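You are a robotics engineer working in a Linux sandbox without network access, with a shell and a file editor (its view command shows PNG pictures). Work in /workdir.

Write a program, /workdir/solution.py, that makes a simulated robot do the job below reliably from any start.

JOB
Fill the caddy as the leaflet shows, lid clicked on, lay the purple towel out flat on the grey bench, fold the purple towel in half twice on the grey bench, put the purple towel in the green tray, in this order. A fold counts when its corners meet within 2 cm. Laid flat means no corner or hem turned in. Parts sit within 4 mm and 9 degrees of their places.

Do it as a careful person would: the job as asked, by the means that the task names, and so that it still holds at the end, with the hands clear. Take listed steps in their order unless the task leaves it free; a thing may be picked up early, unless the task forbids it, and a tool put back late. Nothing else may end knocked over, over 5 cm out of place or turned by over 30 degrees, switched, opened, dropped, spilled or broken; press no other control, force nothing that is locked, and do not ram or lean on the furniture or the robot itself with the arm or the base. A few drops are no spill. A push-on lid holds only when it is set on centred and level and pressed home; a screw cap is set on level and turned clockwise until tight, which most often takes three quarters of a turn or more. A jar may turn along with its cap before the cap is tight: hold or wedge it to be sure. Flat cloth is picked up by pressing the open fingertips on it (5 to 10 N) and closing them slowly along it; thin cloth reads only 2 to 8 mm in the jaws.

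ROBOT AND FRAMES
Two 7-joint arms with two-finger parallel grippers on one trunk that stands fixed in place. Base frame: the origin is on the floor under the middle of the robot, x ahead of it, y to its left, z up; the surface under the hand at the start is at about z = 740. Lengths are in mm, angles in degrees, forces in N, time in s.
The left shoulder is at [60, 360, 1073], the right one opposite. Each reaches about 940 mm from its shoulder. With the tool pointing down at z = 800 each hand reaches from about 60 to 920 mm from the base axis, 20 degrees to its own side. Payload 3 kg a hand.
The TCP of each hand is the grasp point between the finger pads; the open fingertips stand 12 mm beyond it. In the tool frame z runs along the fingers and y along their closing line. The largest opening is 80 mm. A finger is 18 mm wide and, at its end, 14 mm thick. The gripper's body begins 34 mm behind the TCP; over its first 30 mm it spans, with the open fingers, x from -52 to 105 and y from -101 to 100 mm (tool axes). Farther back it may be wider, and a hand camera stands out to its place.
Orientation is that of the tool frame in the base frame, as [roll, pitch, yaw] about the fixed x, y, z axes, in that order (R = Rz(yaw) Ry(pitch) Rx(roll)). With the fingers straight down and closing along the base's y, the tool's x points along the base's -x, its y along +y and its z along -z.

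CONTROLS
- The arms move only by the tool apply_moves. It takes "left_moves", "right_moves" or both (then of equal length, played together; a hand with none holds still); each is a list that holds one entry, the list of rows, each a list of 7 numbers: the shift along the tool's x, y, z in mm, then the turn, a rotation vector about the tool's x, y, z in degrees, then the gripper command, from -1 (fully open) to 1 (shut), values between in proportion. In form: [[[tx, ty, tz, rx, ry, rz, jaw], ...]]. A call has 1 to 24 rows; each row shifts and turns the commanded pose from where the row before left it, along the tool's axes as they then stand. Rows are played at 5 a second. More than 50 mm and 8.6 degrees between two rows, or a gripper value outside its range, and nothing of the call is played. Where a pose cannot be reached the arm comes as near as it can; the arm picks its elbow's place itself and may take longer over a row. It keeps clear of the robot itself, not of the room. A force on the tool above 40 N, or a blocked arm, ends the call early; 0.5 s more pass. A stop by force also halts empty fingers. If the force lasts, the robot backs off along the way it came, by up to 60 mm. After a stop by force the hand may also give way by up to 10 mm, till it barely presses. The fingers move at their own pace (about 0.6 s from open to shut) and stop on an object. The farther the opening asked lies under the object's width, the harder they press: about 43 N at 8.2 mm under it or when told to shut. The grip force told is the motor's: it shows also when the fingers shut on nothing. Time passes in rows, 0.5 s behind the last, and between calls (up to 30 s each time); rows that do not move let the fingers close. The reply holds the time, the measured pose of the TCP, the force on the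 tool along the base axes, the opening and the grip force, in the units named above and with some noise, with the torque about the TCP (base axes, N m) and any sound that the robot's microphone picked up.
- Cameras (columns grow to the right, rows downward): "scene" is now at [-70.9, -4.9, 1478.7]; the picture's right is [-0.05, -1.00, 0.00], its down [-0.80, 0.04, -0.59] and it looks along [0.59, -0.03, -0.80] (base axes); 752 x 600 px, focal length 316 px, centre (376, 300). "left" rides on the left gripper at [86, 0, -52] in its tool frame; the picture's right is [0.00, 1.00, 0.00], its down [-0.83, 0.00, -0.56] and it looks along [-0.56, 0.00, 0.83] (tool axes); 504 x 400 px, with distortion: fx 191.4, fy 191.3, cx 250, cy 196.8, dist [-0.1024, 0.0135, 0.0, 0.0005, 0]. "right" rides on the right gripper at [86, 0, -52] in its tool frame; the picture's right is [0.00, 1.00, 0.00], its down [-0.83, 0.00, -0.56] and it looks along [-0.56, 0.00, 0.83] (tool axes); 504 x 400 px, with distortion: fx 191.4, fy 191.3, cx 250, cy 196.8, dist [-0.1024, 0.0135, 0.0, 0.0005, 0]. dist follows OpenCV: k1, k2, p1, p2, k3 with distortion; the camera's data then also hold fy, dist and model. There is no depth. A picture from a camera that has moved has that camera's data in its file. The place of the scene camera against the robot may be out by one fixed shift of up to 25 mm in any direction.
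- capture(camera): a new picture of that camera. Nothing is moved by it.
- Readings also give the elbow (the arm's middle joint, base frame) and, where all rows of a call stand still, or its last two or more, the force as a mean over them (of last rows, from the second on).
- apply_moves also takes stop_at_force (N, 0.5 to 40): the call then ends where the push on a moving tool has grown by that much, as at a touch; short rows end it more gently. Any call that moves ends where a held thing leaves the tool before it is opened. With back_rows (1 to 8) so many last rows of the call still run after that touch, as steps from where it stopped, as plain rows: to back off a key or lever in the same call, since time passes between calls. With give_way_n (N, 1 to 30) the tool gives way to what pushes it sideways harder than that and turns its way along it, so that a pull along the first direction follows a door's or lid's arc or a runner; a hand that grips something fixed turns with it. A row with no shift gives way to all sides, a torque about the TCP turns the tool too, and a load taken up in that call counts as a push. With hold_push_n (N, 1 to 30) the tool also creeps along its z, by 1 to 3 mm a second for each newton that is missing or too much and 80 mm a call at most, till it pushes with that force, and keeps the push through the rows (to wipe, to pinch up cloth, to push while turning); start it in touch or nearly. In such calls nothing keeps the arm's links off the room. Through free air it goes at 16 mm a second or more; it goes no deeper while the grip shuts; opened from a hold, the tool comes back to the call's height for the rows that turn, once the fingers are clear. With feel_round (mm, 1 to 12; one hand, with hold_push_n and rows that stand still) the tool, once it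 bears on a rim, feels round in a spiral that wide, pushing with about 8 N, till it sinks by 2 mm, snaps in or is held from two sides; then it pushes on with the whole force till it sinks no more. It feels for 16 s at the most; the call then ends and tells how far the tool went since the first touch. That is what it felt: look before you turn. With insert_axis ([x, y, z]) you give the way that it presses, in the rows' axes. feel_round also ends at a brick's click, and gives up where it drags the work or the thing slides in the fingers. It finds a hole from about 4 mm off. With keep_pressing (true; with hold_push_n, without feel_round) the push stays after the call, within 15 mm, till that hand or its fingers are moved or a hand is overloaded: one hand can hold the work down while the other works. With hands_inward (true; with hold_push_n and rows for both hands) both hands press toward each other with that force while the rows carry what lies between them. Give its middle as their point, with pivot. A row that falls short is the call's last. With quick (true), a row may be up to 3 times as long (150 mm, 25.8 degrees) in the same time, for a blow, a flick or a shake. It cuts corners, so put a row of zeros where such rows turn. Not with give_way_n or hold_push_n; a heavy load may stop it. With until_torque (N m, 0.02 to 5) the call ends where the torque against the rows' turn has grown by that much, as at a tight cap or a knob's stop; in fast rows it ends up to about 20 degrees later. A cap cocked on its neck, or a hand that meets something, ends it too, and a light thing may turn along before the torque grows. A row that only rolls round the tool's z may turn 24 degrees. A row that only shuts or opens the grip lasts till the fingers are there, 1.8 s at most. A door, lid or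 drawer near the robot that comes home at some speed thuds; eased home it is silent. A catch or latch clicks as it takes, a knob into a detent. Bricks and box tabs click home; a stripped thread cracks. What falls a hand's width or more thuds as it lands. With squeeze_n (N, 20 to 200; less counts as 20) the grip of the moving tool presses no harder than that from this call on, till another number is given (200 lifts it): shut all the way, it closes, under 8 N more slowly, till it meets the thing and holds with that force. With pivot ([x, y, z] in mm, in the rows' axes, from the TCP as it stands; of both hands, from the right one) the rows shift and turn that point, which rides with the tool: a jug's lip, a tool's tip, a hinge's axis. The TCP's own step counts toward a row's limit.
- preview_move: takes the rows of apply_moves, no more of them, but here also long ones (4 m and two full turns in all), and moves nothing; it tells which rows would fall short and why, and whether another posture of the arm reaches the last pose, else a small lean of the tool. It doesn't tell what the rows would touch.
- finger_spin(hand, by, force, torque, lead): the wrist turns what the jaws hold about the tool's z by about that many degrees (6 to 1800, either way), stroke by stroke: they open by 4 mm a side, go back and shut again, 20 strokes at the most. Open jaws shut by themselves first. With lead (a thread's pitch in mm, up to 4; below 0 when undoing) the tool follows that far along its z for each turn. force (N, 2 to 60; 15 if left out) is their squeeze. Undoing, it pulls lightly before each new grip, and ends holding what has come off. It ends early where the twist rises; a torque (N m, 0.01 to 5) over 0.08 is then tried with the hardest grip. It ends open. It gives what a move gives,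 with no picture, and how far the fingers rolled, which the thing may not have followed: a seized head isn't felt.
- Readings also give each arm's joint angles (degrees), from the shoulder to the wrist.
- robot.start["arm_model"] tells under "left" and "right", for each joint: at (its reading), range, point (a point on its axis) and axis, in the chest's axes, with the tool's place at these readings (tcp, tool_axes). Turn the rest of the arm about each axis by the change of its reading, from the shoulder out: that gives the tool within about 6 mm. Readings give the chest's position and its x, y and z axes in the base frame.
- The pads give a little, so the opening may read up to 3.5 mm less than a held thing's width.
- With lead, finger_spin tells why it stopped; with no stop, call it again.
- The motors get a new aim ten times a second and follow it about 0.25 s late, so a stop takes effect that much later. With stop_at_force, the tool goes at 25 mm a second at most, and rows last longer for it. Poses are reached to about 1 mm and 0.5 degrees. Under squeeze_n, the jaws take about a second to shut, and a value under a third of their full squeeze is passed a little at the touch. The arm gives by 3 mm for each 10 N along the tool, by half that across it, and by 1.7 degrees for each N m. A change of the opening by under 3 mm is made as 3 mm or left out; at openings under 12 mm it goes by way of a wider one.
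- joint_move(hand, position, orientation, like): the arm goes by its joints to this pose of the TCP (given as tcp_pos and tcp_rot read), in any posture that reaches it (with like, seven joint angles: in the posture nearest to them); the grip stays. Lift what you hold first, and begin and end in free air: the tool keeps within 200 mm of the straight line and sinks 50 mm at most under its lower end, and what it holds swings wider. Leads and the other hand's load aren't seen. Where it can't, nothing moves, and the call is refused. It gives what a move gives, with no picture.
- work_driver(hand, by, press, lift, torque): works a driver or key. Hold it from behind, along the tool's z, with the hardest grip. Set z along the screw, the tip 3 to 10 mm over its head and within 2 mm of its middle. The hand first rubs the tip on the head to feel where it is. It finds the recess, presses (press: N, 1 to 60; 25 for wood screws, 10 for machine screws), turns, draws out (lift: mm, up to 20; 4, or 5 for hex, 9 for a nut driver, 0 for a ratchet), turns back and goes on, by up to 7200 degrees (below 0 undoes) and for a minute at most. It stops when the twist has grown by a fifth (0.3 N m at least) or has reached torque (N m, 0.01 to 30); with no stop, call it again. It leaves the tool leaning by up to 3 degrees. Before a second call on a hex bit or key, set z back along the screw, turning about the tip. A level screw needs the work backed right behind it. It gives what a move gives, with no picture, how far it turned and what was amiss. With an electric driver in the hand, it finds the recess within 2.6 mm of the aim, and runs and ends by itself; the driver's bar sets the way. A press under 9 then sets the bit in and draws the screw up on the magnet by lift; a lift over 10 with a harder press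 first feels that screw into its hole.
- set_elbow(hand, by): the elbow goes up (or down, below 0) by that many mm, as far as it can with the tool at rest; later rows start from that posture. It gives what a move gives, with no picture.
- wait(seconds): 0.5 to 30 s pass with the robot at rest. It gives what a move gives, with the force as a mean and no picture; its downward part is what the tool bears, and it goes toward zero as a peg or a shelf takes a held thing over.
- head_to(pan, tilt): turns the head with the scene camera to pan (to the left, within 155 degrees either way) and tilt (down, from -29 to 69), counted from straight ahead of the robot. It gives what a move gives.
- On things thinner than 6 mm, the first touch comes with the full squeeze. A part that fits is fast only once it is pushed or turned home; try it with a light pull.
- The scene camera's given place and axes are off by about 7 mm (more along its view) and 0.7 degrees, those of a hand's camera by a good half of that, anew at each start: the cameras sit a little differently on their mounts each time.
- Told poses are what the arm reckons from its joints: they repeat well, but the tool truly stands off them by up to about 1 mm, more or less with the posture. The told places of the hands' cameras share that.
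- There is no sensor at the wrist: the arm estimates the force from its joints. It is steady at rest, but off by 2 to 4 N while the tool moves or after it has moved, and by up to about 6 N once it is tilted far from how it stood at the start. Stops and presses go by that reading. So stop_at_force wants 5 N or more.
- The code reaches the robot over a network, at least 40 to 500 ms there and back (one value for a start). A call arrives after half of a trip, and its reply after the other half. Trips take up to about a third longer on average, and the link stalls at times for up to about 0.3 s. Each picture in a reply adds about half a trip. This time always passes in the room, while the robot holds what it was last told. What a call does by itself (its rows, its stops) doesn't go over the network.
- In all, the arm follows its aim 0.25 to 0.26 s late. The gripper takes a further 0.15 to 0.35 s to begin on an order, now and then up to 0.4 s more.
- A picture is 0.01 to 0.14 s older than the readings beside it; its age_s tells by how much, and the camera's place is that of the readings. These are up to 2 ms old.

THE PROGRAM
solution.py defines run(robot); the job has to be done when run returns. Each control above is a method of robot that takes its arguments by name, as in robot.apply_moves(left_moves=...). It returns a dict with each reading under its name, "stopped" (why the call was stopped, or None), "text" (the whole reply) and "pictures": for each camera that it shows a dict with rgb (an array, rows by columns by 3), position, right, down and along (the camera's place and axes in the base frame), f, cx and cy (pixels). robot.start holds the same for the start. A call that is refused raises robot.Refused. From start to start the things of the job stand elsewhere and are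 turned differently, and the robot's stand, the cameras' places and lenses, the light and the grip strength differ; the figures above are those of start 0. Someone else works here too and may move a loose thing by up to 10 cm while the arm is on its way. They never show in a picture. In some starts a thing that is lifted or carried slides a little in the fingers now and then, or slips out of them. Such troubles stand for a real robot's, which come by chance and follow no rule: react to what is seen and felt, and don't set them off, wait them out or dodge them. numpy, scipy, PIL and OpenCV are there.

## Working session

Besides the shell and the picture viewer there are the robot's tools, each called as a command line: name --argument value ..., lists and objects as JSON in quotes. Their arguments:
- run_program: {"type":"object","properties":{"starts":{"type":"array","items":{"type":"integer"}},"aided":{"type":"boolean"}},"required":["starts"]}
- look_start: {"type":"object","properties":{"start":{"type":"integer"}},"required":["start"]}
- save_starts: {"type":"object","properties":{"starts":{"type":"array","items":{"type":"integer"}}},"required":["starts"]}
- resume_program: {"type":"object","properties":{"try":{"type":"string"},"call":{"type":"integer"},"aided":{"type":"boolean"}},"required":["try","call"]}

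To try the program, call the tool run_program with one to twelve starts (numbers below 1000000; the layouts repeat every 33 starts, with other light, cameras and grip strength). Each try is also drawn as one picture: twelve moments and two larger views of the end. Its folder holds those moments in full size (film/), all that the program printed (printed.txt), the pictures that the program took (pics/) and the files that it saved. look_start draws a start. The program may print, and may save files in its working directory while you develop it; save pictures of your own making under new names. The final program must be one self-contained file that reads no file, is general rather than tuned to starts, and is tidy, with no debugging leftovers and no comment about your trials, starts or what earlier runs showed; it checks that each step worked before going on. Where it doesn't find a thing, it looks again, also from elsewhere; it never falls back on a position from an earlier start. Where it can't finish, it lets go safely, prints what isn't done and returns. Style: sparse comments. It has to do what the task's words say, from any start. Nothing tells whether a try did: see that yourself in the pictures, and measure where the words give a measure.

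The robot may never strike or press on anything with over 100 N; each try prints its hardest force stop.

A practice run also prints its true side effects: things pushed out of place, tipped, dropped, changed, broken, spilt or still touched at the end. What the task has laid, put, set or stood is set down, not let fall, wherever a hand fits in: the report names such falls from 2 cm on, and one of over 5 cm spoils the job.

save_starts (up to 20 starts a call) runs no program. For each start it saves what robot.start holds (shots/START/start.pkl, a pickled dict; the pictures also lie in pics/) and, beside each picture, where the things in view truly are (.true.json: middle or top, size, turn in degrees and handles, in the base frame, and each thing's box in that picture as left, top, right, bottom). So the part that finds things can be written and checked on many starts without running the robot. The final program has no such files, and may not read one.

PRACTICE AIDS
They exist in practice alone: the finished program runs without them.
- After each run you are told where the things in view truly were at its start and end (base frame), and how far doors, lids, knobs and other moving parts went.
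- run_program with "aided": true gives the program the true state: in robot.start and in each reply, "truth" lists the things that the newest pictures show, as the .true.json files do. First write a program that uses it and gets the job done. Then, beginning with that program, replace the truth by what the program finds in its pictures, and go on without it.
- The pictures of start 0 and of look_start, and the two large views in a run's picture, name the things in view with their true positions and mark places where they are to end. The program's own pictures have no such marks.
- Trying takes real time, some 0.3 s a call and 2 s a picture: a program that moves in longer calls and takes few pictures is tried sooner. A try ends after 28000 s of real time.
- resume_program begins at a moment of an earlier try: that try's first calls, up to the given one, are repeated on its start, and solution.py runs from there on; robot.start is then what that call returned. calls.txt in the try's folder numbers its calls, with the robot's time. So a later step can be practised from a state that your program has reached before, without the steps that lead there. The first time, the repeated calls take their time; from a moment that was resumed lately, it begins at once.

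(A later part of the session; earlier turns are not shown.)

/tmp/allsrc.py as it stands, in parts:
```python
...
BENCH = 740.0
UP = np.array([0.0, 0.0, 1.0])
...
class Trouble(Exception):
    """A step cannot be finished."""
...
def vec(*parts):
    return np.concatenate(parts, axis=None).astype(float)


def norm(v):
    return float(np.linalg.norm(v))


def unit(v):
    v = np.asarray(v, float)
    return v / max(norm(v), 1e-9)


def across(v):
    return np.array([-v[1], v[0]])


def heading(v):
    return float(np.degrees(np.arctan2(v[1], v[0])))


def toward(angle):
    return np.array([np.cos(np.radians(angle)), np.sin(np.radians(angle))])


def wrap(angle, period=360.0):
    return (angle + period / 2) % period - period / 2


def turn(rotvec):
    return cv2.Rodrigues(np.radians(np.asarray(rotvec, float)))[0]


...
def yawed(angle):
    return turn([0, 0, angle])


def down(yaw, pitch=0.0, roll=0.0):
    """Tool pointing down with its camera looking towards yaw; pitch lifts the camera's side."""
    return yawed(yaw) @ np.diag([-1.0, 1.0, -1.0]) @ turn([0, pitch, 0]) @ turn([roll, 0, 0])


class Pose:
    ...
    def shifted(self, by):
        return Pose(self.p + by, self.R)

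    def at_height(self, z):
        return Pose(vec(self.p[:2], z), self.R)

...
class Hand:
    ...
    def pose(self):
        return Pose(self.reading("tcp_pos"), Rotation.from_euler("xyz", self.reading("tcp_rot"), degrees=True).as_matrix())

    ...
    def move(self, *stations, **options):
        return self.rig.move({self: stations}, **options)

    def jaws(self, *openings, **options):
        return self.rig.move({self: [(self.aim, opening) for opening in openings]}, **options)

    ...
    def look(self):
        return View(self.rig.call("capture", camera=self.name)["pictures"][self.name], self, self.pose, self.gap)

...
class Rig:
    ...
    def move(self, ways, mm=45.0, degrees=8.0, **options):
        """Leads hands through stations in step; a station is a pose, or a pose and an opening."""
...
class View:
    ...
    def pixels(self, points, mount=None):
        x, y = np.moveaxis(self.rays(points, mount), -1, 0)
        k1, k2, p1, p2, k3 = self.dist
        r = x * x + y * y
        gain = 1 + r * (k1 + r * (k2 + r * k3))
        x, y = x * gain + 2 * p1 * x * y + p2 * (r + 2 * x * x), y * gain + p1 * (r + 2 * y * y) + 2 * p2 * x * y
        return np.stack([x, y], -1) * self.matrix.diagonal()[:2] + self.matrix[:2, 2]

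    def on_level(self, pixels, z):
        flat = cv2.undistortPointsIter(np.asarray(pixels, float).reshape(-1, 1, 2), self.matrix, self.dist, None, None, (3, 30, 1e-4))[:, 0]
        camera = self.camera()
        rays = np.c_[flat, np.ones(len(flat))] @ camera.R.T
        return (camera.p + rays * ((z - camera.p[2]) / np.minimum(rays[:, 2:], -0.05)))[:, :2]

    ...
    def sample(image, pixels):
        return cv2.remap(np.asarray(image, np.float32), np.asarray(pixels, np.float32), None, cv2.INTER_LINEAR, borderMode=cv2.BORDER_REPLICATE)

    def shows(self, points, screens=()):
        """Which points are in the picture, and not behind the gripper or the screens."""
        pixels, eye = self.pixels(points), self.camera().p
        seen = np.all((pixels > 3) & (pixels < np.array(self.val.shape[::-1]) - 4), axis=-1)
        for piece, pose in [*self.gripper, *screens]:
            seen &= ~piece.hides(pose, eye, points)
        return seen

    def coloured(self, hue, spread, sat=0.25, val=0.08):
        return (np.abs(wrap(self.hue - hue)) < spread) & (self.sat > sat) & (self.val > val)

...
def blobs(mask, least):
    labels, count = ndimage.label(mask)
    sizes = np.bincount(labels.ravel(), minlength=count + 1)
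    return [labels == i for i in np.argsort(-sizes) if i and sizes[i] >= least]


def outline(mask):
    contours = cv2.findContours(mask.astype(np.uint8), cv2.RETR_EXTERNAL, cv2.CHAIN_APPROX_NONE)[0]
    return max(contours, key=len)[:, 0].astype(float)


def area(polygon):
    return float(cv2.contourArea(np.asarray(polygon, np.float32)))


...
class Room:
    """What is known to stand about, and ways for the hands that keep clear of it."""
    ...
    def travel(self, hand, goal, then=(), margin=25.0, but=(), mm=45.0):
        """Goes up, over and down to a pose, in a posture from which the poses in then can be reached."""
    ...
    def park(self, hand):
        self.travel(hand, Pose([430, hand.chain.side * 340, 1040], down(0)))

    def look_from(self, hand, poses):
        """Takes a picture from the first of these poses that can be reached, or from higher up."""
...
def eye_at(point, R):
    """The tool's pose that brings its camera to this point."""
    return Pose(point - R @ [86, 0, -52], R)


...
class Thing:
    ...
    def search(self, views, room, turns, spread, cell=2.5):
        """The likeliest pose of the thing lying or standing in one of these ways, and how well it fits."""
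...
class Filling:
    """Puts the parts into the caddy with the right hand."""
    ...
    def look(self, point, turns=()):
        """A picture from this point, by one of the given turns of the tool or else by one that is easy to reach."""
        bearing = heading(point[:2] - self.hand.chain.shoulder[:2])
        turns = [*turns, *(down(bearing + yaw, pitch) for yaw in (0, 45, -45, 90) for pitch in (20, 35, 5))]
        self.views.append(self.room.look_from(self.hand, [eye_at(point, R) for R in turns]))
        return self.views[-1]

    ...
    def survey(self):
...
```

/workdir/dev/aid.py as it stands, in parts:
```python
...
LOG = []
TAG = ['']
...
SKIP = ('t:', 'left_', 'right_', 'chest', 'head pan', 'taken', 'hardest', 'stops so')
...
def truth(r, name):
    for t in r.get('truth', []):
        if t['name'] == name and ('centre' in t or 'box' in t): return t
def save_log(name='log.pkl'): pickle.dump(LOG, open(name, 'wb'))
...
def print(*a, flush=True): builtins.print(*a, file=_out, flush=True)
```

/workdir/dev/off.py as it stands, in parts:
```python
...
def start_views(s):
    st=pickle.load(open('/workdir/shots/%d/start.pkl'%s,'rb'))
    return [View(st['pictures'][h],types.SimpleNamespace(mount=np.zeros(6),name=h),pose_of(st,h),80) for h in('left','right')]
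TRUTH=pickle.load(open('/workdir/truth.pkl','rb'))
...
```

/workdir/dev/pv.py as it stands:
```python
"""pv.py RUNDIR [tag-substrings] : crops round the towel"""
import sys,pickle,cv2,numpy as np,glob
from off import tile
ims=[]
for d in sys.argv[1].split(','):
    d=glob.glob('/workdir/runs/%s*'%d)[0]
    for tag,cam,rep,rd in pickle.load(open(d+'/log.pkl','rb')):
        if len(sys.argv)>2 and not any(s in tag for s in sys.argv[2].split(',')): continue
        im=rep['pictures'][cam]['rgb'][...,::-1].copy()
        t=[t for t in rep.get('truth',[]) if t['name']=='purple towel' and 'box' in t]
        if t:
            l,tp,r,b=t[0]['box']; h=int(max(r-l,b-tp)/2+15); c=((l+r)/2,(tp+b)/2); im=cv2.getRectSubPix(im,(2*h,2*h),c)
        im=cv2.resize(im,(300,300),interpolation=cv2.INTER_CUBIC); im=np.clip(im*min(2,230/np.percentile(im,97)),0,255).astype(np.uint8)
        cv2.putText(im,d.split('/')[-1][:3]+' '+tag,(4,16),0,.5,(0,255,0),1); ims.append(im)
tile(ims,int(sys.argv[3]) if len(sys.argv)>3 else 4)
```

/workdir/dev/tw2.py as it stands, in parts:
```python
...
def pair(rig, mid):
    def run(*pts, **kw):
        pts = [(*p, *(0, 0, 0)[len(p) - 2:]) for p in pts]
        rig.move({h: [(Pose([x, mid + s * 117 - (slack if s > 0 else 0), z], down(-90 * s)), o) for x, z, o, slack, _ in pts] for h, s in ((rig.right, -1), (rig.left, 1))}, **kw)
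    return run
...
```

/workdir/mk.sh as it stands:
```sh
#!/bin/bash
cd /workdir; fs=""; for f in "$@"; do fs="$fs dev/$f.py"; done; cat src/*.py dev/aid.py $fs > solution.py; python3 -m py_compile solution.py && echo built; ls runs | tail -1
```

View /workdir/pics/a.png

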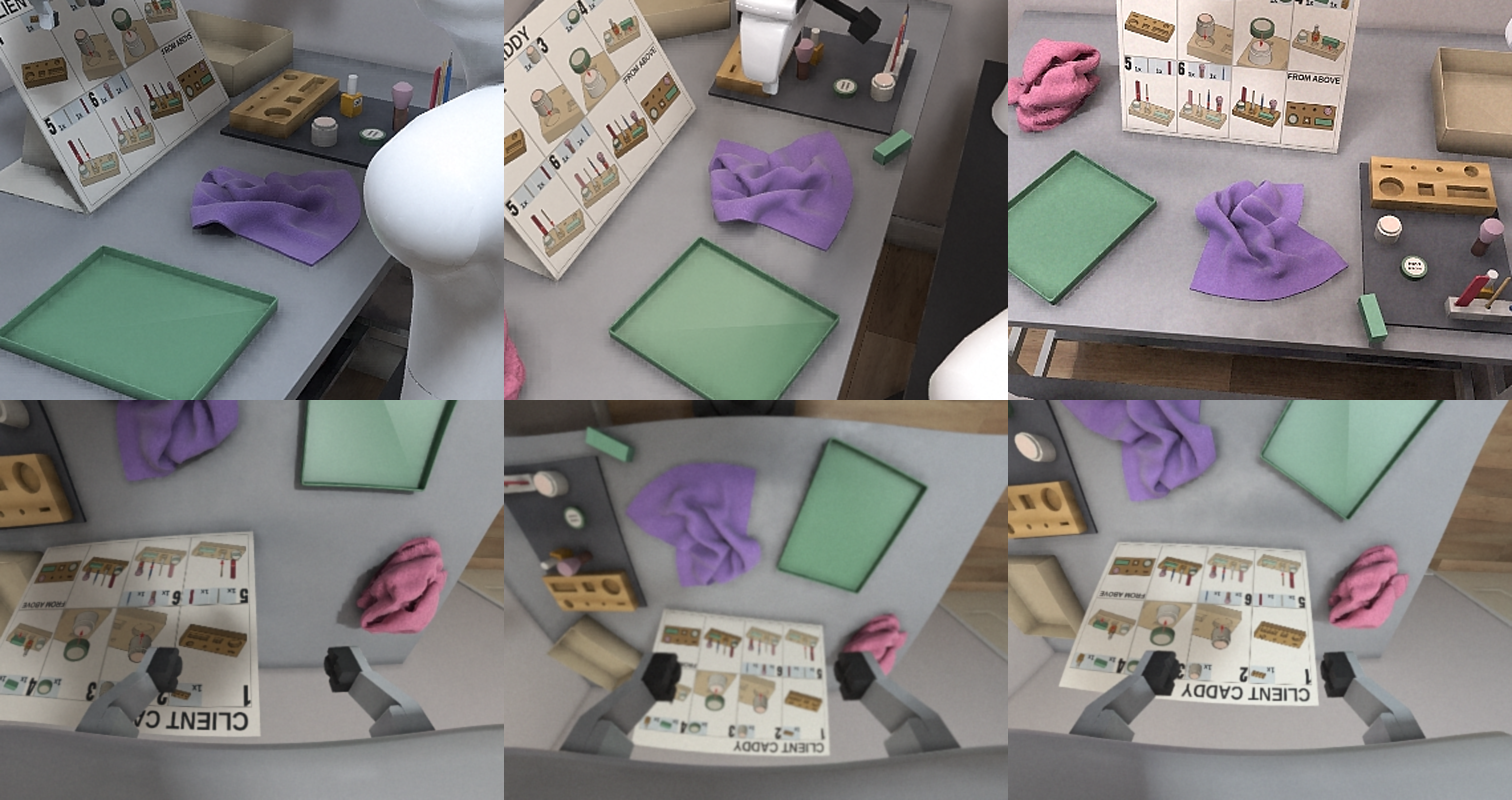

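```bash
cd /workdir; cat > src/70_towel.py <<'E'


# ---------------------------------------------------------------- the towel

LENGTH, WIDTH = 320.0, 278.0
PURPLE, GREEN = (268, 22, 0.17), (140, 32, 0.11)
FROM_HEM, FROM_SIDE = 25.0, 20.0
HANGING = BENCH + LENGTH + 15


class Slip(Exception):
    """The cloth is not in the fingers."""


class Patch:
    """The outline of something flat, anticlockwise and in steps of 2 mm, with the smallest box round it."""

    def __init__(self, edge):
        edge = ndimage.gaussian_filter1d(edge, 1.0, axis=0, mode="wrap")
        edge = edge if cv2.contourArea(edge.astype(np.float32), True) > 0 else edge[::-1]
        edge = np.vstack([edge, edge[:1]])
        run = vec(0, np.cumsum(np.linalg.norm(np.diff(edge, axis=0), axis=1)))
        self.edge = np.stack([np.interp(np.arange(0, run[-1], 2), run, axis) for axis in edge.T], 1)
        self.frame(wrap(cv2.minAreaRect(self.edge.astype(np.float32))[2], 90))

    def frame(self, yaw):
        self.yaw, self.axes = yaw, yawed(yaw)[:2, :2]
        local = self.edge @ self.axes
        self.low, self.high = np.percentile(local, 2, axis=0), np.percentile(local, 98, axis=0)
        self.size, self.centre = self.high - self.low, self.axes @ (self.low + self.high) / 2
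        return self

    def side(self, outward):
        """The middle of the side that faces that way, going by the middle part of it."""
        along = (self.edge - self.centre) @ outward
        near = (np.abs((self.edge - self.centre) @ across(outward)) < 35) & (along > 0)
        return self.centre + outward * (np.median(along[near]) if near.any() else along.max())

    def bluntness(self):
        """How far the outline stays away from the corners of its box."""
        local = self.edge @ self.axes
        return max(np.linalg.norm(local - corner, axis=1).min() for corner in itertools.product(*zip(self.low, self.high)))

    def corners(self):
        """For each square corner: how far along the outline it lies, its point, and the heading that halves it."""
        ahead, behind = (np.roll(self.edge, k, 0) - self.edge for k in (-16, 16))
        angles = np.degrees(np.arctan2(behind[:, 1], behind[:, 0]) - np.arctan2(ahead[:, 1], ahead[:, 0])) % 360
        found = []
        for i in np.flatnonzero((angles == ndimage.minimum_filter1d(angles, 31, mode="wrap")) & (np.abs(angles - 90) < 35)):
            arms = [self.edge.take(i + sense * np.arange(4, 22), 0, mode="wrap") for sense in (1, -1)]
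            ways = [unit(arm[-6:].mean(0) - arm[:6].mean(0)) for arm in arms]
            if abs(ways[0] @ ways[1]) < 0.6:
                normals = np.array([across(way) for way in ways])
                point = np.linalg.solve(normals, [arm.mean(0) @ normal for arm, normal in zip(arms, normals)])
                if norm(point - self.edge[i]) < 10:
                    found.append((2.0 * i, point, heading(ways[0] + ways[1])))
        return found

    def near_corners(self):
        """The left and the right corner of a short hem that lies open towards the robot, or None."""
        pairs = []
        for (start, left, left_inward), (end, right, right_inward) in itertools.permutations(self.corners(), 2):
            excess, askew = (end - start) % (2 * len(self.edge)) - WIDTH, wrap(heading(left - right) - 90)
            if abs(excess) < 30 and norm(left - right) > 180 and abs(askew) < 60:
                pairs.append((abs(excess) + abs(askew) / 3, (left, left_inward), (right, right_inward)))
        return min(pairs, key=lambda pair: pair[0])[1:] if pairs else None


class Folding:
    """Spreads the towel beside the board, folds it twice and draws it into the tray."""

    def __init__(self, rig, room):
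        self.rig, self.room, self.hands = rig, room, (rig.left, rig.right)
        board = room.floors["board"].hull
        self.near, self.middle = board[:, 0].min() - 16, board[:, 1].max() + 18 + WIDTH / 2
        self.towel = self.tray = None

    # -------- looking

    def observe(self, hand, colour, centre, height, level):
        """The outline of the largest thing of a colour, looking again until the whole of it shows."""
        for step in ((0, 0), (0, 0), (0, 120), (100, -60), (0, 0)):
            eye = vec(centre + step, BENCH + height)
            view = self.room.look_from(hand, [eye_at(eye, down(yaw, 20)) for yaw in (0, -25 * hand.chain.side)])
            for blob in blobs(view.coloured(*colour), 1500)[:1]:
                patch = Patch(view.on_level(outline(blob), BENCH + level))
                around = patch.centre + 1.06 * (patch.edge - patch.centre)
                if view.shows(np.c_[around, np.full(len(around), BENCH + level)]).all():
                    return patch
                centre = patch.centre
            height = min(height + 60, 440)
        return None

    def see_towel(self, height=340, level=5, hand=None, centre=None):
        hand = hand or self.rig.right
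        self.room.park(self.hands[hand is self.rig.left])
        if centre is None:
            centre = self.towel.centre if self.towel else vec(self.near + LENGTH / 2, self.middle)
        self.towel = self.observe(hand, PURPLE, centre, height, level)
        if self.towel is None:
            raise Trouble("the towel is not to be seen")
        return self.towel

    def see_tray(self):
        centre = self.tray.centre if self.tray else vec(self.near + 185, self.middle + 330)
        for height in (330, 420):
            tray = self.observe(self.rig.left, GREEN, centre, height, 17)
            if tray and np.abs(np.sort(tray.size) - [210, 250]).max() < 18:
                self.tray = tray
                return tray
        raise Trouble("the tray is not to be seen")

    def unmoved(self, hand):
        view = hand.look()
        edge = self.towel.edge
        normals = np.array([unit(across(step)) for step in np.roll(edge, -4, 0) - np.roll(edge, 4, 0)])
        inside = np.c_[edge + 14 * normals, np.full(len(edge), BENCH + 6)]
        inside = inside[view.shows(inside) & (np.linalg.norm(inside[:, :2] - view.tool.p[:2], axis=1) < 150)]
        return len(inside) > 10 and view.sample(view.coloured(*PURPLE), view.pixels(inside)[None]).mean() > 0.85

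    # -------- holding

    def pinch(self, grasps, opening, force, rows, drift=0.0):
        """Presses the open fingers on the cloth and closes them slowly, if it still lies where it was seen."""
        for hand, grasp in grasps.items():
            hand.jaws(opening)
            self.room.travel(hand, grasp.shifted(95 * UP), [grasp])
        if not self.unmoved(hand):
            raise Slip
        self.rig.move({hand: [grasp] for hand, grasp in grasps.items()}, mm=30)
        shares = vec(np.zeros(4), np.arange(1, rows + 1) / rows, 1, 1)
        ways = {hand: [(grasp.shifted(share * drift + 0.1 * (i % 2) * grasp.R[:, 0]), opening * (1 - share)) for i, share in enumerate(shares)]
                for hand, grasp in grasps.items()}
        if self.rig.move(ways, hold_push_n=force)["stopped"]:
            self.rig.move({hand: [(hand.aim, 0)] * 3 for hand in grasps})
        self.carry({hand: [hand.aim.at_height(BENCH + 50)] for hand in grasps}, 15)

    def carry(self, ways, mm):
        if self.rig.move(ways, mm=mm)["stopped"] or any(hand.gap < 1.3 for hand in ways):
            raise Slip

    def let_go(self, hands, opening):
        self.rig.move({hand: [(hand.aim, opening)] * 3 + [hand.aim.shifted(70 * UP)] for hand in hands}, mm=25)

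    def take_corners(self, corners):
        grasps = {}
        for hand, (point, inward) in zip(self.hands, corners):
            ahead = inward + 45 * hand.chain.side
            along = ahead - 90 * hand.chain.side
            grasps[hand] = Pose(vec(point + FROM_HEM * toward(ahead) + FROM_SIDE * toward(along), BENCH + 19), down(along))
        self.pinch(grasps, 40, 7, 12)

    def by_corners(self, stations, mm, lean=0.0, shifts=(0.0, 0.0)):
        """Carries the held hem through stations of x and z."""
        ways = {}
        for hand, shift in zip(self.hands, shifts):
            y = self.middle + hand.chain.side * (WIDTH / 2 - FROM_SIDE) + shift
            ways[hand] = [Pose([x, y, z], turn([0, lean, 0]) @ down(-90 * hand.chain.side)) for x, z in stations]
        self.carry(ways, mm)

    def drape(self, x, sense, length):
        """The way on which the hanging towel's lower hem brushes the bench near x and comes to trail behind."""
        return [(x + sense * on, HANGING - drop) for on, drop in ((0, 0), (15, 35), (65, 50), (length, length - 15))]

    def trail(self, hand):
        """Lays the towel down by the one corner that is held, so that its hems come into view."""
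        side = hand.chain.side
        way = [(330, -30, 1160), (300, -15, 1110), (35, 115, BENCH + 22)]
        hand.move(*[Pose([self.near + x, self.middle + side * y, z], down(-60 * side)) for x, y, z in way], mm=25)
        self.let_go([hand], 45)

    def recover(self):
        """Sets down whatever the fingers still hold."""
        holding = [hand for hand in self.hands if hand.opening == 0 and hand.gap > 1.3]
        for hand in self.hands:
            if hand not in holding:
                hand.move((hand.aim.shifted(40 * UP), 45))
                self.room.park(hand)
        if len(holding) == 1 and holding[0].aim.p[2] > BENCH + 130:
            self.trail(holding[0])
        elif holding:
            self.rig.move({hand: [hand.aim.at_height(BENCH + 40)] for hand in holding}, mm=20)
            self.let_go(holding, 45)

    # -------- the steps

    def lies_flat(self, towel):
        return np.abs(towel.size - [LENGTH, WIDTH]).max() < 9 and towel.bluntness() < 12 and area(towel.edge) > 0.96 * LENGTH * WIDTH

    def spread(self, towel):
        corners = towel.near_corners()
        if corners is None:
            return self.shake_out(towel)
        self.take_corners(corners)
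        end = self.near + 34
        way = self.drape(end + 330, -1, 330)
        self.by_corners([(end + 130, HANGING), way[0]], 32)
        self.by_corners(way[1:], 20)
        self.rig.move({hand: [(hand.aim.at_height(BENCH + 17), opening) for opening in (0, 15, 30, 45)] for hand in self.hands})
        self.let_go(self.hands, 55)

    def shake_out(self, towel):
        """Where no hem lies open: draws the towel out by one corner, or by its nearest point."""
        tip = towel.edge[towel.edge[:, 0].argmin()]
        _, point, inward = min(towel.corners(), key=lambda corner: corner[1][0], default=(0, tip, heading(towel.centre - tip)))
        hand = self.hands[point[1] < towel.centre[1]]
        self.room.park(self.hands[hand is self.rig.left])
        self.pinch({hand: Pose(vec(point + 30 * toward(inward), BENCH + 19), down(wrap(inward + 90, 180)))}, 40, 7, 12)
        self.trail(hand)

    def lower_corners(self, x):
        """The left and the right corner of the half that lies on the bench, if they lie open near x."""
        view = self.rig.right.look()
        found = [Patch(view.on_level(outline(blob), BENCH + 4)).edge for blob in blobs(view.coloured(*PURPLE), 300)]
        edge = np.vstack([np.empty((0, 2)), *found])
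        edge = edge[(np.abs(edge[:, 0] - x) < 60) & (np.abs(edge[:, 1] - self.middle) < WIDTH / 2 + 40)]
        if len(edge) < 100:
            return None
        hem = edge[np.abs(edge[:, 1] - self.middle) < WIDTH / 2 - 25]
        line = np.polyfit(hem[:, 1], hem[:, 0], 1)
        sides = [np.percentile(edge[edge[:, 0] < np.polyval(line, edge[:, 1]) + 35, 1], share) for share in (96, 4)]
        corners = np.c_[np.polyval(line, sides), sides]
        whole = all(np.linalg.norm(edge - corner, axis=1).min() < 10 for corner in corners) and abs(norm(corners[0] - corners[1]) - WIDTH) < 14
        return corners if whole and np.abs(corners[:, 0] - x).max() < 16 else None

    def fold_across(self, towel):
        """Hangs the towel by its near corners, lays one half down and brings the held hem back over it."""
        corners = towel.near_corners()
        if corners is None:
            raise Slip
        self.take_corners(corners)
        x = self.near + 45
        for _ in range(3):
            way = self.drape(x, 1, 210)
            self.by_corners(way[:1], 25)
            self.by_corners(way[1:], 20)
            corners = self.lower_corners(x + 12)
            if corners is not None:
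                break
        else:
            corners = np.array([[x + 12, self.middle]] * 2)
        hem, aside = corners.mean(0) - [0, self.middle]
        # The upper half is set off to the right, for it will lie on the inside of the second fold.
        shifts = aside - np.array([15.0, 11.0])
        self.by_corners([(hem + 160, BENCH + 132), (hem + 100, BENCH + 100)], 20, 12, 0.8 * shifts)
        self.by_corners([(hem + 50, BENCH + 50)], 20, 25, shifts)
        self.let_go(self.hands, 60)

    def fold_along(self, towel):
        """Carries the left end of the strip over to the right one."""
        hand, way = self.rig.right, -towel.axes[:, 1]
        end = towel.side(-way)

        def station(on, z, lean):
            return Pose(vec(end + on * way, BENCH + z), turn(vec(-lean * across(way), 0)) @ down(towel.yaw))

        self.pinch({hand: station(22, 21, 6)}, 60, 8, 17, vec(30 * way, 0))
        stop = WIDTH - 46
        self.carry({hand: [station(87, 95, 0), station(WIDTH / 2, 110, 10), station(stop - 25, 85, 20), station(stop, 50, 25)]}, 20)
        hand.move(*[(hand.aim, 40)] * 2, station(stop + 5, 100, 10), mm=25)

    def draw_in(self, towel, tray):
        """Takes the pack by its second fold and draws it over the tray's rim."""
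        hand, way, inward = self.rig.left, towel.axes[:, 1], tray.axes[:, 1]
        grip = towel.side(way) - 35 * way
        self.pinch({hand: Pose(vec(grip, BENCH + 34), down(towel.yaw))}, 70, 8, 14)
        rim = tray.size[1] / 2
        way = [(0, 60), (24, 38)] if (tray.centre - grip) @ inward < rim else [(-rim, 60), (0, 60), (24, 38)]
        self.carry({hand: [hand.aim.at_height(BENCH + 60)] + [Pose(vec(tray.centre + on * inward, BENCH + z), down(tray.yaw)) for on, z in way]}, 18)
        self.let_go([hand], 45)

    def attempt(self, step, *things):
        try:
            step(*things)
            return True
        except Slip:
            self.recover()
            return False

    def run(self):
        towel = self.see_towel()
        for _ in range(8):
            if not self.lies_flat(towel):
                self.attempt(self.spread, towel)
                towel = self.see_towel(centre=vec(self.near + LENGTH / 2, self.middle))
            elif self.attempt(self.fold_across, towel):
                towel = self.see_towel(260, 8, centre=vec(self.near + 135, self.middle))
                if np.abs(towel.size - [LENGTH / 2, WIDTH]).max() < 25:
                    break
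            else:
                towel = self.see_towel()
        else:
            raise Trouble("the towel could not be laid flat and folded")
        for _ in range(4):
            self.attempt(self.fold_along, towel)
            towel = self.see_towel(260, 10)
            if towel.size[1] < WIDTH - 30:
                break
        for _ in range(3):
            self.attempt(self.draw_in, towel, self.see_tray())
            towel, tray = self.see_towel(300, 14, self.rig.left, self.tray.centre), self.see_tray()
            if np.all(np.abs((towel.edge - tray.centre) @ tray.axes) < tray.size / 2):
                return
        raise Trouble("the towel does not lie in the tray")
E
cat > dev/th.py <<'E'
np.set_printoptions(precision=0, suppress=True, linewidth=200)
RUN = int(re.search(r'(\d+)_start', os.getcwd()).group(1)) if re.search(r'(\d+)_start', os.getcwd()) else 0
def tt():
    t = truth(LOG[-1][2], 'purple towel')
    return (np.array(t['own_corners']), t['lies_open'], t['top_z']) if t else (None, 0, 0)
def thook(name, after=None):
    f = getattr(Folding, name)
    def g(self, *a, **k):
        old = TAG[0]; TAG[0] = (old + ' ' + name).strip()
        try:
            r = f(self, *a, **k)
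            if after: after(self, r, *a)
            return r
        except (Slip, Trouble) as e:
            print('>> FAIL', TAG[0], repr(e), [h.gap for h in self.hands]); raise
        finally: TAG[0] = old
    setattr(Folding, name, g)
def _see(self, r, *a):
    c, lo, top = tt(); s = 'size %s yaw %.1f blunt %.0f area %.2f' % (r.size, r.yaw, r.bluntness(), area(r.edge) / LENGTH / WIDTH)
    if c is not None:
        d = (c[:, :2] - c[1, :2]) @ r.axes
        if lo < 0.35: s += ' | PACK A0 B%s C%s D%s z%s spread %.0f' % (d[2], d[3], d[0], c[:, 2] - 740, max(norm(p - q) for p in d for q in d))
        elif r.size[0] < 200: s += ' | STRIP right %s left %s' % (d[2], d[3] - d[0])
        else:
            s += ' | %s' % c.astype(int).tolist(); k = r.near_corners()
            if k: s += ' err %s %s' % (k[0][0] - c[3, :2], k[1][0] - c[2, :2])
    print('>> SEE #%d' % self.rig.n, s, lo, top)
thook('see_towel', _see)
thook('lower_corners', lambda s, r, x: print('>> LOWER #%d' % s.rig.n, '%.0f' % x, r if r is None else r.round().tolist(), tt()[0] is not None and tt()[0].astype(int).tolist()))
def _tray(s, r):
    t = truth(LOG[-1][2], 'green tray'); print('>> TRAY', r.size, t and (r.centre - t['centre'][:2], round(wrap(r.yaw - t['yaw'], 90), 1)))
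thook('see_tray', _tray)
thook('unmoved', lambda s, r, h: r or print('>> MOVED'))
for n in ('spread', 'shake_out', 'fold_across', 'fold_along', 'draw_in', 'recover'): thook(n)
E
cat > dev/h1.py <<'E'
def run(robot):
    rig = Rig(robot); room = Room(rig); F = Filling(rig, room)
    try:
        room.park(rig.left)
        F.survey(); print('>> MOUNT #%d' % rig.n, rig.right.mount.round(2).tolist(), F.caddy.pose.p.round(1).tolist())
        Folding(rig, room).run()
    except Trouble as e: print('>> TROUBLE', e)
    finally:
        save_log()
E
cat > res.sh <<'E'
#!/bin/bash
cd /workdir; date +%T; for r in ${1//,/ }; do for d in runs/${r}*; do echo "== $d"; grep -hE 'TOWEL|STOP|VAR|!|OFFS|>>|REFUSED' $d/out.txt | grep -vE "${SKIP:-MOUNT}" | cut -c1-210; grep -A12 Traceback $d/printed.txt; done; done; cd dev; [ -n "$2" ] && python3 pv.py "$@"
E
sed -i "s#^for d in sys.argv\[1\].split(','):#for d in [x for p in sys.argv[1].split(',') for x in sorted(glob.glob('/workdir/runs/%s*'%p))]:#; /d=glob.glob('\/workdir\/runs\/%s\*'%d)\[0\]/d" dev/pv.py
sed -i "s#d.split('/')\[-1\]\[:3\]#d.split('/')[-1].replace('_start',' ')#" dev/pv.py
./mk.sh th h1; cd dev; python3 - <<'E'
from off import *
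for s in (0,3,9,20,27):
  for v in start_views(s):
    for b in blobs(v.coloured(*PURPLE),1500)[:1]:
        p=Patch(v.on_level(outline(b),745)); print(s,v.hand.name,[(int(a),b.round().tolist(),round(c)) for a,b,c in p.corners()],p.near_corners() is not None, TRUTH[s]['purple towel']['own_corners'][2:])
    for b in blobs(v.coloured(*GREEN),1500)[:1]:
        p=Patch(v.on_level(outline(b),757)); print('   tray',p.size,p.centre,round(p.yaw),TRUTH[s]['green tray']['centre'],TRUTH[s]['green tray']['yaw'])
E
```

```text
built
034_start211
0 left [(0, [493.0, -128.0], 41), (66, [562.0, -130.0], 137)] False [[391.0, -208.0, 750.0], [326.0, 45.0, 743.0]]
   tray [147.8 209.5] [554.3 290.8] 9 [496.0, 298.0, 749.0] -81.0
0 right [(168, [395.0, -207.0], 85), (370, [556.0, -133.0], 136), (624, [460.0, 87.0], -73), (792, [329.0, 41.0], -55)] True [[391.0, -208.0, 750.0], [326.0, 45.0, 743.0]]
   tray [256.5 106.4] [547.9 200.9] 41 [496.0, 298.0, 749.0] -81.0
3 left [(164, [382.0, -211.0], 85), (376, [554.0, -129.0], 138), (766, [318.0, 47.0], -55)] True [[390.0, -209.0, 743.0], [326.0, 46.0, 743.0]]
   tray [251.9 213.6] [416.  227.3] -17 [424.0, 226.0, 749.0] -107.0
3 right [(144, [394.0, -211.0], 86), (354, [562.0, -131.0], 139), (608, [467.0, 93.0], -77), (782, [331.0, 45.0], -56)] True [[390.0, -209.0, 743.0], [326.0, 46.0, 743.0]]
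   tray [174.6 225.8] [464.1 205.2] -18 [424.0, 226.0, 749.0] -107.0
9 left [(200, [382.0, -207.0], 84), (412, [552.0, -125.0], 137), (792, [320.0, 50.0], -55)] True [[390.0, -209.0, 743.0], [326.0, 46.0, 743.0]]
   tray [247.3 214.4] [396.6 246.3] -5 [400.0, 242.0, 749.0] -95.0
9 right [(142, [396.0, -211.0], 87), (350, [558.0, -133.0], 137), (604, [466.0, 88.0], -74), (772, [334.0, 38.0], -55)] True [[390.0, -209.0, 743.0], [326.0, 46.0, 743.0]]
20 left [(172, [389.0, -115.0], 85), (386, [560.0, -32.0], 137), (770, [327.0, 145.0], -56)] True [[390.0, -109.0, 743.0], [325.0, 146.0, 743.0]]
   tray [252.3 212.6] [456.2 329.5] 32 [455.0, 329.0, 749.0] -58.0
20 right [(50, [397.0, -117.0], 87), (264, [564.0, -36.0], 140), (516, [460.0, 182.0], -74), (664, [349.0, 133.0], -49)] True [[390.0, -109.0, 743.0], [325.0, 146.0, 743.0]]
   tray [255.4  77.9] [508.5 239.7] 40 [455.0, 329.0, 749.0] -58.0
27 left [(88, [390.0, -212.0], 84), (306, [562.0, -131.0], 139), (542, [459.0, 57.0], -65), (674, [347.0, 42.0], -51)] True [[390.0, -209.0, 743.0], [326.0, 46.0, 743.0]]
   tray [223.2 213.7] [446.9 270.8] 1 [430.0, 278.0, 749.0] -89.0
27 right [(150, [390.0, -213.0], 88), (360, [557.0, -133.0], 139), (616, [458.0, 91.0], -74)] False [[390.0, -209.0, 743.0], [326.0, 46.0, 743.0]]
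```

run_program --starts '[3,6,11,20]' --aided true

```text
start 3: the program ran to its end; ended at 223 s after 85 calls; force stops 0; side effects: ct block on the floor; picture: runs/035_start3/film.png
truly, at the start (base frame, mm): hand cream jar middle [324.0, -325.0, 765.0], turned 42.0 degrees; nail oil bottle middle [464.0, -378.0, 781.0], turned 76.0 degrees; sanding block middle [277.0, -195.0, 752.0], turned -120.0 degrees; nail file middle [316.0, -375.0, 805.0], turned -90.0 degrees; cuticle stick middle [316.0, -412.0, 805.0], turned -90.0 degrees; dotting pen middle [318.0, -452.0, 806.0], turned -90.0 degrees; dusting brush middle [470.0, -326.0, 787.0], turned 6.0 degrees; cream jar lid middle [388.0, -313.0, 754.0], turned -90.0 degrees; purple towel middle [444.0, -52.0, 754.0], its own corners [[460.0, -40.0, 743.0], [557.0, -128.0, 746.0], [390.0, -209.0, 743.0], [326.0, 46.0, 743.0]], 48% lying open; grey bench top [648.0, -48.0, 740.0], turned -90.0 degrees; green tray top [424.0, 226.0, 744.0], turned -107.0 degrees; wooden caddy middle [558.0, -353.0, 762.0], turned -90.0 degrees; caddy work board middle [453.0, -353.0, 755.0], turned -90.0 degrees; green tray middle [424.0, 226.0, 749.0], turned -107.0 degrees; caddy leaflet middle [749.0, 5.0, 873.0], turned -98.0 degrees
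truly, at the end (base frame, mm): hand cream jar middle [324.0, -325.0, 765.0], turned 42.0 degrees; nail oil bottle middle [464.0, -378.0, 781.0], turned 76.0 degrees; sanding block middle [506.0, -269.0, 12.0], turned 177.0 degrees; nail file middle [316.0, -375.0, 805.0], turned -90.0 degrees; cuticle stick middle [316.0, -412.0, 805.0], turned -90.0 degrees; dusting brush middle [470.0, -326.0, 787.0], turned 6.0 degrees; cream jar lid middle [388.0, -313.0, 754.0], turned -90.0 degrees; purple towel middle [415.0, -85.0, 745.0], its own corners [[590.0, 31.0, 744.0], [551.0, -238.0, 754.0], [348.0, -193.0, 743.0], [263.0, 60.0, 743.0]], 88% lying open; grey bench top [648.0, -48.0, 740.0], turned -90.0 degrees; green tray top [424.0, 226.0, 744.0], turned -107.0 degrees; caddy work board middle [453.0, -353.0, 755.0], turned -90.0 degrees; wooden caddy middle [558.0, -353.0, 762.0], turned -90.0 degrees; green tray middle [424.0, 226.0, 749.0], turned -107.0 degrees; pink t-shirt middle [762.0, 385.0, 775.0], its own corners (two of the hem, then the upper outer ends) [[786.0, 325.0, 741.0], [739.0, 376.0, 741.0], [772.0, 493.0, 741.0], [801.0, 410.0, 741.0]], the middle of its top edge [784.0, 401.0, 817.0], 17% lying open

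start 6: the program ran to its end; ended at 249 s after 116 calls; force stops 2, the hardest at 60 N; side effects: none; picture: runs/035_start6/film.png
truly, at the start (base frame, mm): hand cream jar middle [453.0, -173.0, 765.0], turned -90.0 degrees; nail oil bottle middle [364.0, -278.0, 781.0], turned -79.0 degrees; sanding block middle [319.0, -104.0, 756.0], turned -133.0 degrees; nail file middle [316.0, -275.0, 805.0], turned -90.0 degrees; cuticle stick middle [316.0, -312.0, 805.0], turned -90.0 degrees; dotting pen middle [318.0, -352.0, 806.0], turned -90.0 degrees; dusting brush middle [356.0, -327.0, 787.0], turned -89.0 degrees; cream jar lid middle [388.0, -213.0, 754.0], turned -90.0 degrees; purple towel middle [444.0, 48.0, 754.0], its own corners [[460.0, 60.0, 743.0], [557.0, -28.0, 746.0], [390.0, -109.0, 743.0], [326.0, 146.0, 743.0]], 48% lying open; grey bench top [648.0, 52.0, 740.0], turned -90.0 degrees; green tray top [423.0, 317.0, 744.0], turned -112.0 degrees; wooden caddy middle [558.0, -253.0, 762.0], turned -90.0 degrees; caddy leaflet middle [787.0, 70.0, 873.0], turned -100.0 degrees; caddy work board middle [453.0, -253.0, 755.0], turned -90.0 degrees; green tray middle [423.0, 317.0, 749.0], turned -112.0 degrees
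truly, at the end (base frame, mm): hand cream jar middle [453.0, -173.0, 765.0], turned -90.0 degrees; nail oil bottle middle [364.0, -278.0, 781.0], turned -79.0 degrees; sanding block middle [356.0, -200.0, 760.0], turned 26.0 degrees; nail file middle [316.0, -275.0, 805.0], turned -90.0 degrees; cuticle stick middle [317.0, -312.0, 805.0], turned -90.0 degrees; dotting pen middle [318.0, -352.0, 806.0], turned -90.0 degrees; dusting brush middle [356.0, -327.0, 787.0], turned -89.0 degrees; cream jar lid middle [396.0, -226.0, 754.0], turned -90.0 degrees; purple towel middle [418.0, 323.0, 760.0], its own corners [[339.0, 291.0, 796.0], [331.0, 312.0, 749.0], [330.0, 290.0, 750.0], [341.0, 310.0, 795.0]], 25% lying open; grey bench top [648.0, 52.0, 740.0], turned -90.0 degrees; green tray top [423.0, 317.0, 744.0], turned -112.0 degrees; green tray middle [423.0, 317.0, 749.0], turned -112.0 degrees; caddy work board middle [453.0, -253.0, 755.0], turned -90.0 degrees; wooden caddy middle [558.0, -253.0, 762.0], turned -90.0 degrees; pink t-shirt middle [762.0, 485.0, 775.0], its own corners (two of the hem, then the upper outer ends) [[786.0, 425.0, 741.0], [739.0, 476.0, 741.0], [772.0, 593.0, 741.0], [801.0, 510.0, 741.0]], the middle of its top edge [784.0, 501.0, 817.0], 17% lying open; caddy leaflet middle [787.0, 70.0, 873.0], turned -100.0 degrees

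start 11: the program ran to its end; ended at 424 s after 140 calls; force stops 0; side effects: none; picture: runs/035_start11/film.png
truly, at the start (base frame, mm): hand cream jar middle [503.0, -223.0, 765.0], turned -90.0 degrees; nail oil bottle middle [425.0, -316.0, 781.0], turned -20.0 degrees; sanding block middle [344.0, -189.0, 760.0], turned -34.0 degrees; nail file middle [366.0, -325.0, 805.0], turned -90.0 degrees; cuticle stick middle [367.0, -362.0, 805.0], turned -90.0 degrees; dotting pen middle [368.0, -402.0, 806.0], turned -90.0 degrees; dusting brush middle [505.0, -390.0, 787.0], turned 16.0 degrees; cream jar lid middle [438.0, -263.0, 754.0], turned -90.0 degrees; purple towel middle [494.0, -2.0, 754.0], its own corners [[510.0, 10.0, 743.0], [607.0, -78.0, 746.0], [440.0, -159.0, 743.0], [376.0, 96.0, 743.0]], 48% lying open; grey bench top [698.0, 2.0, 740.0], turned -90.0 degrees; green tray top [521.0, 267.0, 744.0], turned -101.0 degrees; green tray middle [521.0, 267.0, 749.0], turned -101.0 degrees; caddy work board middle [503.0, -303.0, 755.0], turned -90.0 degrees; caddy leaflet middle [840.0, -57.0, 873.0], turned -100.0 degrees; wooden caddy middle [608.0, -303.0, 762.0], turned -90.0 degrees; pink t-shirt middle [812.0, 436.0, 775.0], its own corners (two of the hem, then the upper outer ends) [[836.0, 376.0, 741.0], [789.0, 426.0, 741.0], [822.0, 543.0, 741.0], [850.0, 460.0, 741.0]], the middle of its top edge [833.0, 452.0, 817.0], 17% lying open
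truly, at the end (base frame, mm): hand cream jar middle [503.0, -223.0, 765.0], turned -90.0 degrees; nail oil bottle middle [425.0, -316.0, 781.0], turned -20.0 degrees; sanding block middle [344.0, -189.0, 760.0], turned -34.0 degrees; nail file middle [366.0, -325.0, 805.0], turned -90.0 degrees; cuticle stick middle [367.0, -362.0, 805.0], turned -90.0 degrees; dotting pen middle [368.0, -402.0, 806.0], turned -90.0 degrees; dusting brush middle [505.0, -390.0, 787.0], turned 16.0 degrees; cream jar lid middle [438.0, -263.0, 754.0], turned -90.0 degrees; purple towel middle [479.0, -19.0, 744.0], its own corners [[641.0, 122.0, 745.0], [640.0, -155.0, 746.0], [319.0, -156.0, 743.0], [328.0, 115.0, 743.0]], 96% lying open; grey bench top [698.0, 2.0, 740.0], turned -90.0 degrees; green tray top [521.0, 267.0, 744.0], turned -101.0 degrees; green tray middle [521.0, 267.0, 749.0], turned -101.0 degrees; caddy leaflet middle [840.0, -57.0, 873.0], turned -100.0 degrees; wooden caddy middle [608.0, -303.0, 762.0], turned -90.0 degrees; caddy work board middle [503.0, -303.0, 755.0], turned -90.0 degrees

start 20: the program ran to its end; ended at 266 s after 124 calls; force stops 2, the hardest at 61 N; side effects: ct tray was pushed out of place; picture: runs/035_start20/film.png
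truly, at the start (base frame, mm): hand cream jar middle [389.0, -154.0, 765.0], turned 94.0 degrees; nail oil bottle middle [409.0, -219.0, 781.0], turned 161.0 degrees; sanding block middle [301.0, -173.0, 760.0], turned -134.0 degrees; nail file middle [316.0, -275.0, 805.0], turned -90.0 degrees; cuticle stick middle [317.0, -312.0, 805.0], turned -90.0 degrees; dotting pen middle [318.0, -352.0, 806.0], turned -90.0 degrees; dusting brush middle [395.0, -286.0, 787.0], turned -137.0 degrees; cream jar lid middle [464.0, -189.0, 754.0], turned 72.0 degrees; purple towel middle [444.0, 48.0, 754.0], its own corners [[460.0, 60.0, 743.0], [557.0, -28.0, 746.0], [390.0, -109.0, 743.0], [325.0, 146.0, 743.0]], 48% lying open; grey bench top [648.0, 52.0, 740.0], turned -90.0 degrees; green tray top [455.0, 329.0, 744.0], turned -58.0 degrees; wooden caddy middle [558.0, -253.0, 762.0], turned -90.0 degrees; green tray middle [455.0, 329.0, 749.0], turned -58.0 degrees; caddy work board middle [453.0, -253.0, 755.0], turned -90.0 degrees; caddy leaflet middle [820.0, -39.0, 873.0], turned -96.0 degrees; laundry bin middle [828.0, -381.0, 770.0], turned -91.0 degrees
truly, at the end (base frame, mm): hand cream jar middle [389.0, -154.0, 765.0], turned 94.0 degrees; nail oil bottle middle [409.0, -219.0, 781.0], turned 161.0 degrees; sanding block middle [301.0, -173.0, 760.0], turned -134.0 degrees; nail file middle [316.0, -275.0, 805.0], turned -90.0 degrees; cuticle stick middle [317.0, -312.0, 805.0], turned -90.0 degrees; dotting pen middle [318.0, -352.0, 806.0], turned -90.0 degrees; dusting brush middle [395.0, -286.0, 787.0], turned -137.0 degrees; cream jar lid middle [464.0, -189.0, 754.0], turned 72.0 degrees; purple towel middle [441.0, 227.0, 758.0], its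 own corners [[422.0, 132.0, 768.0], [408.0, 135.0, 747.0], [408.0, 140.0, 752.0], [422.0, 115.0, 748.0]], 26% lying open; grey bench top [648.0, 52.0, 740.0], turned -90.0 degrees; green tray top [437.0, 239.0, 744.0], turned -50.0 degrees; green tray middle [437.0, 239.0, 749.0], turned -50.0 degrees; caddy work board middle [453.0, -253.0, 755.0], turned -90.0 degrees; wooden caddy middle [558.0, -253.0, 762.0], turned -90.0 degrees; pink t-shirt middle [762.0, 486.0, 775.0], its own corners (two of the hem, then the upper outer ends) [[786.0, 426.0, 741.0], [739.0, 476.0, 741.0], [772.0, 593.0, 741.0], [800.0, 510.0, 741.0]], the middle of its top edge [783.0, 502.0, 817.0], 17% lying open; caddy leaflet middle [820.0, -39.0, 873.0], turned -96.0 degrees
```

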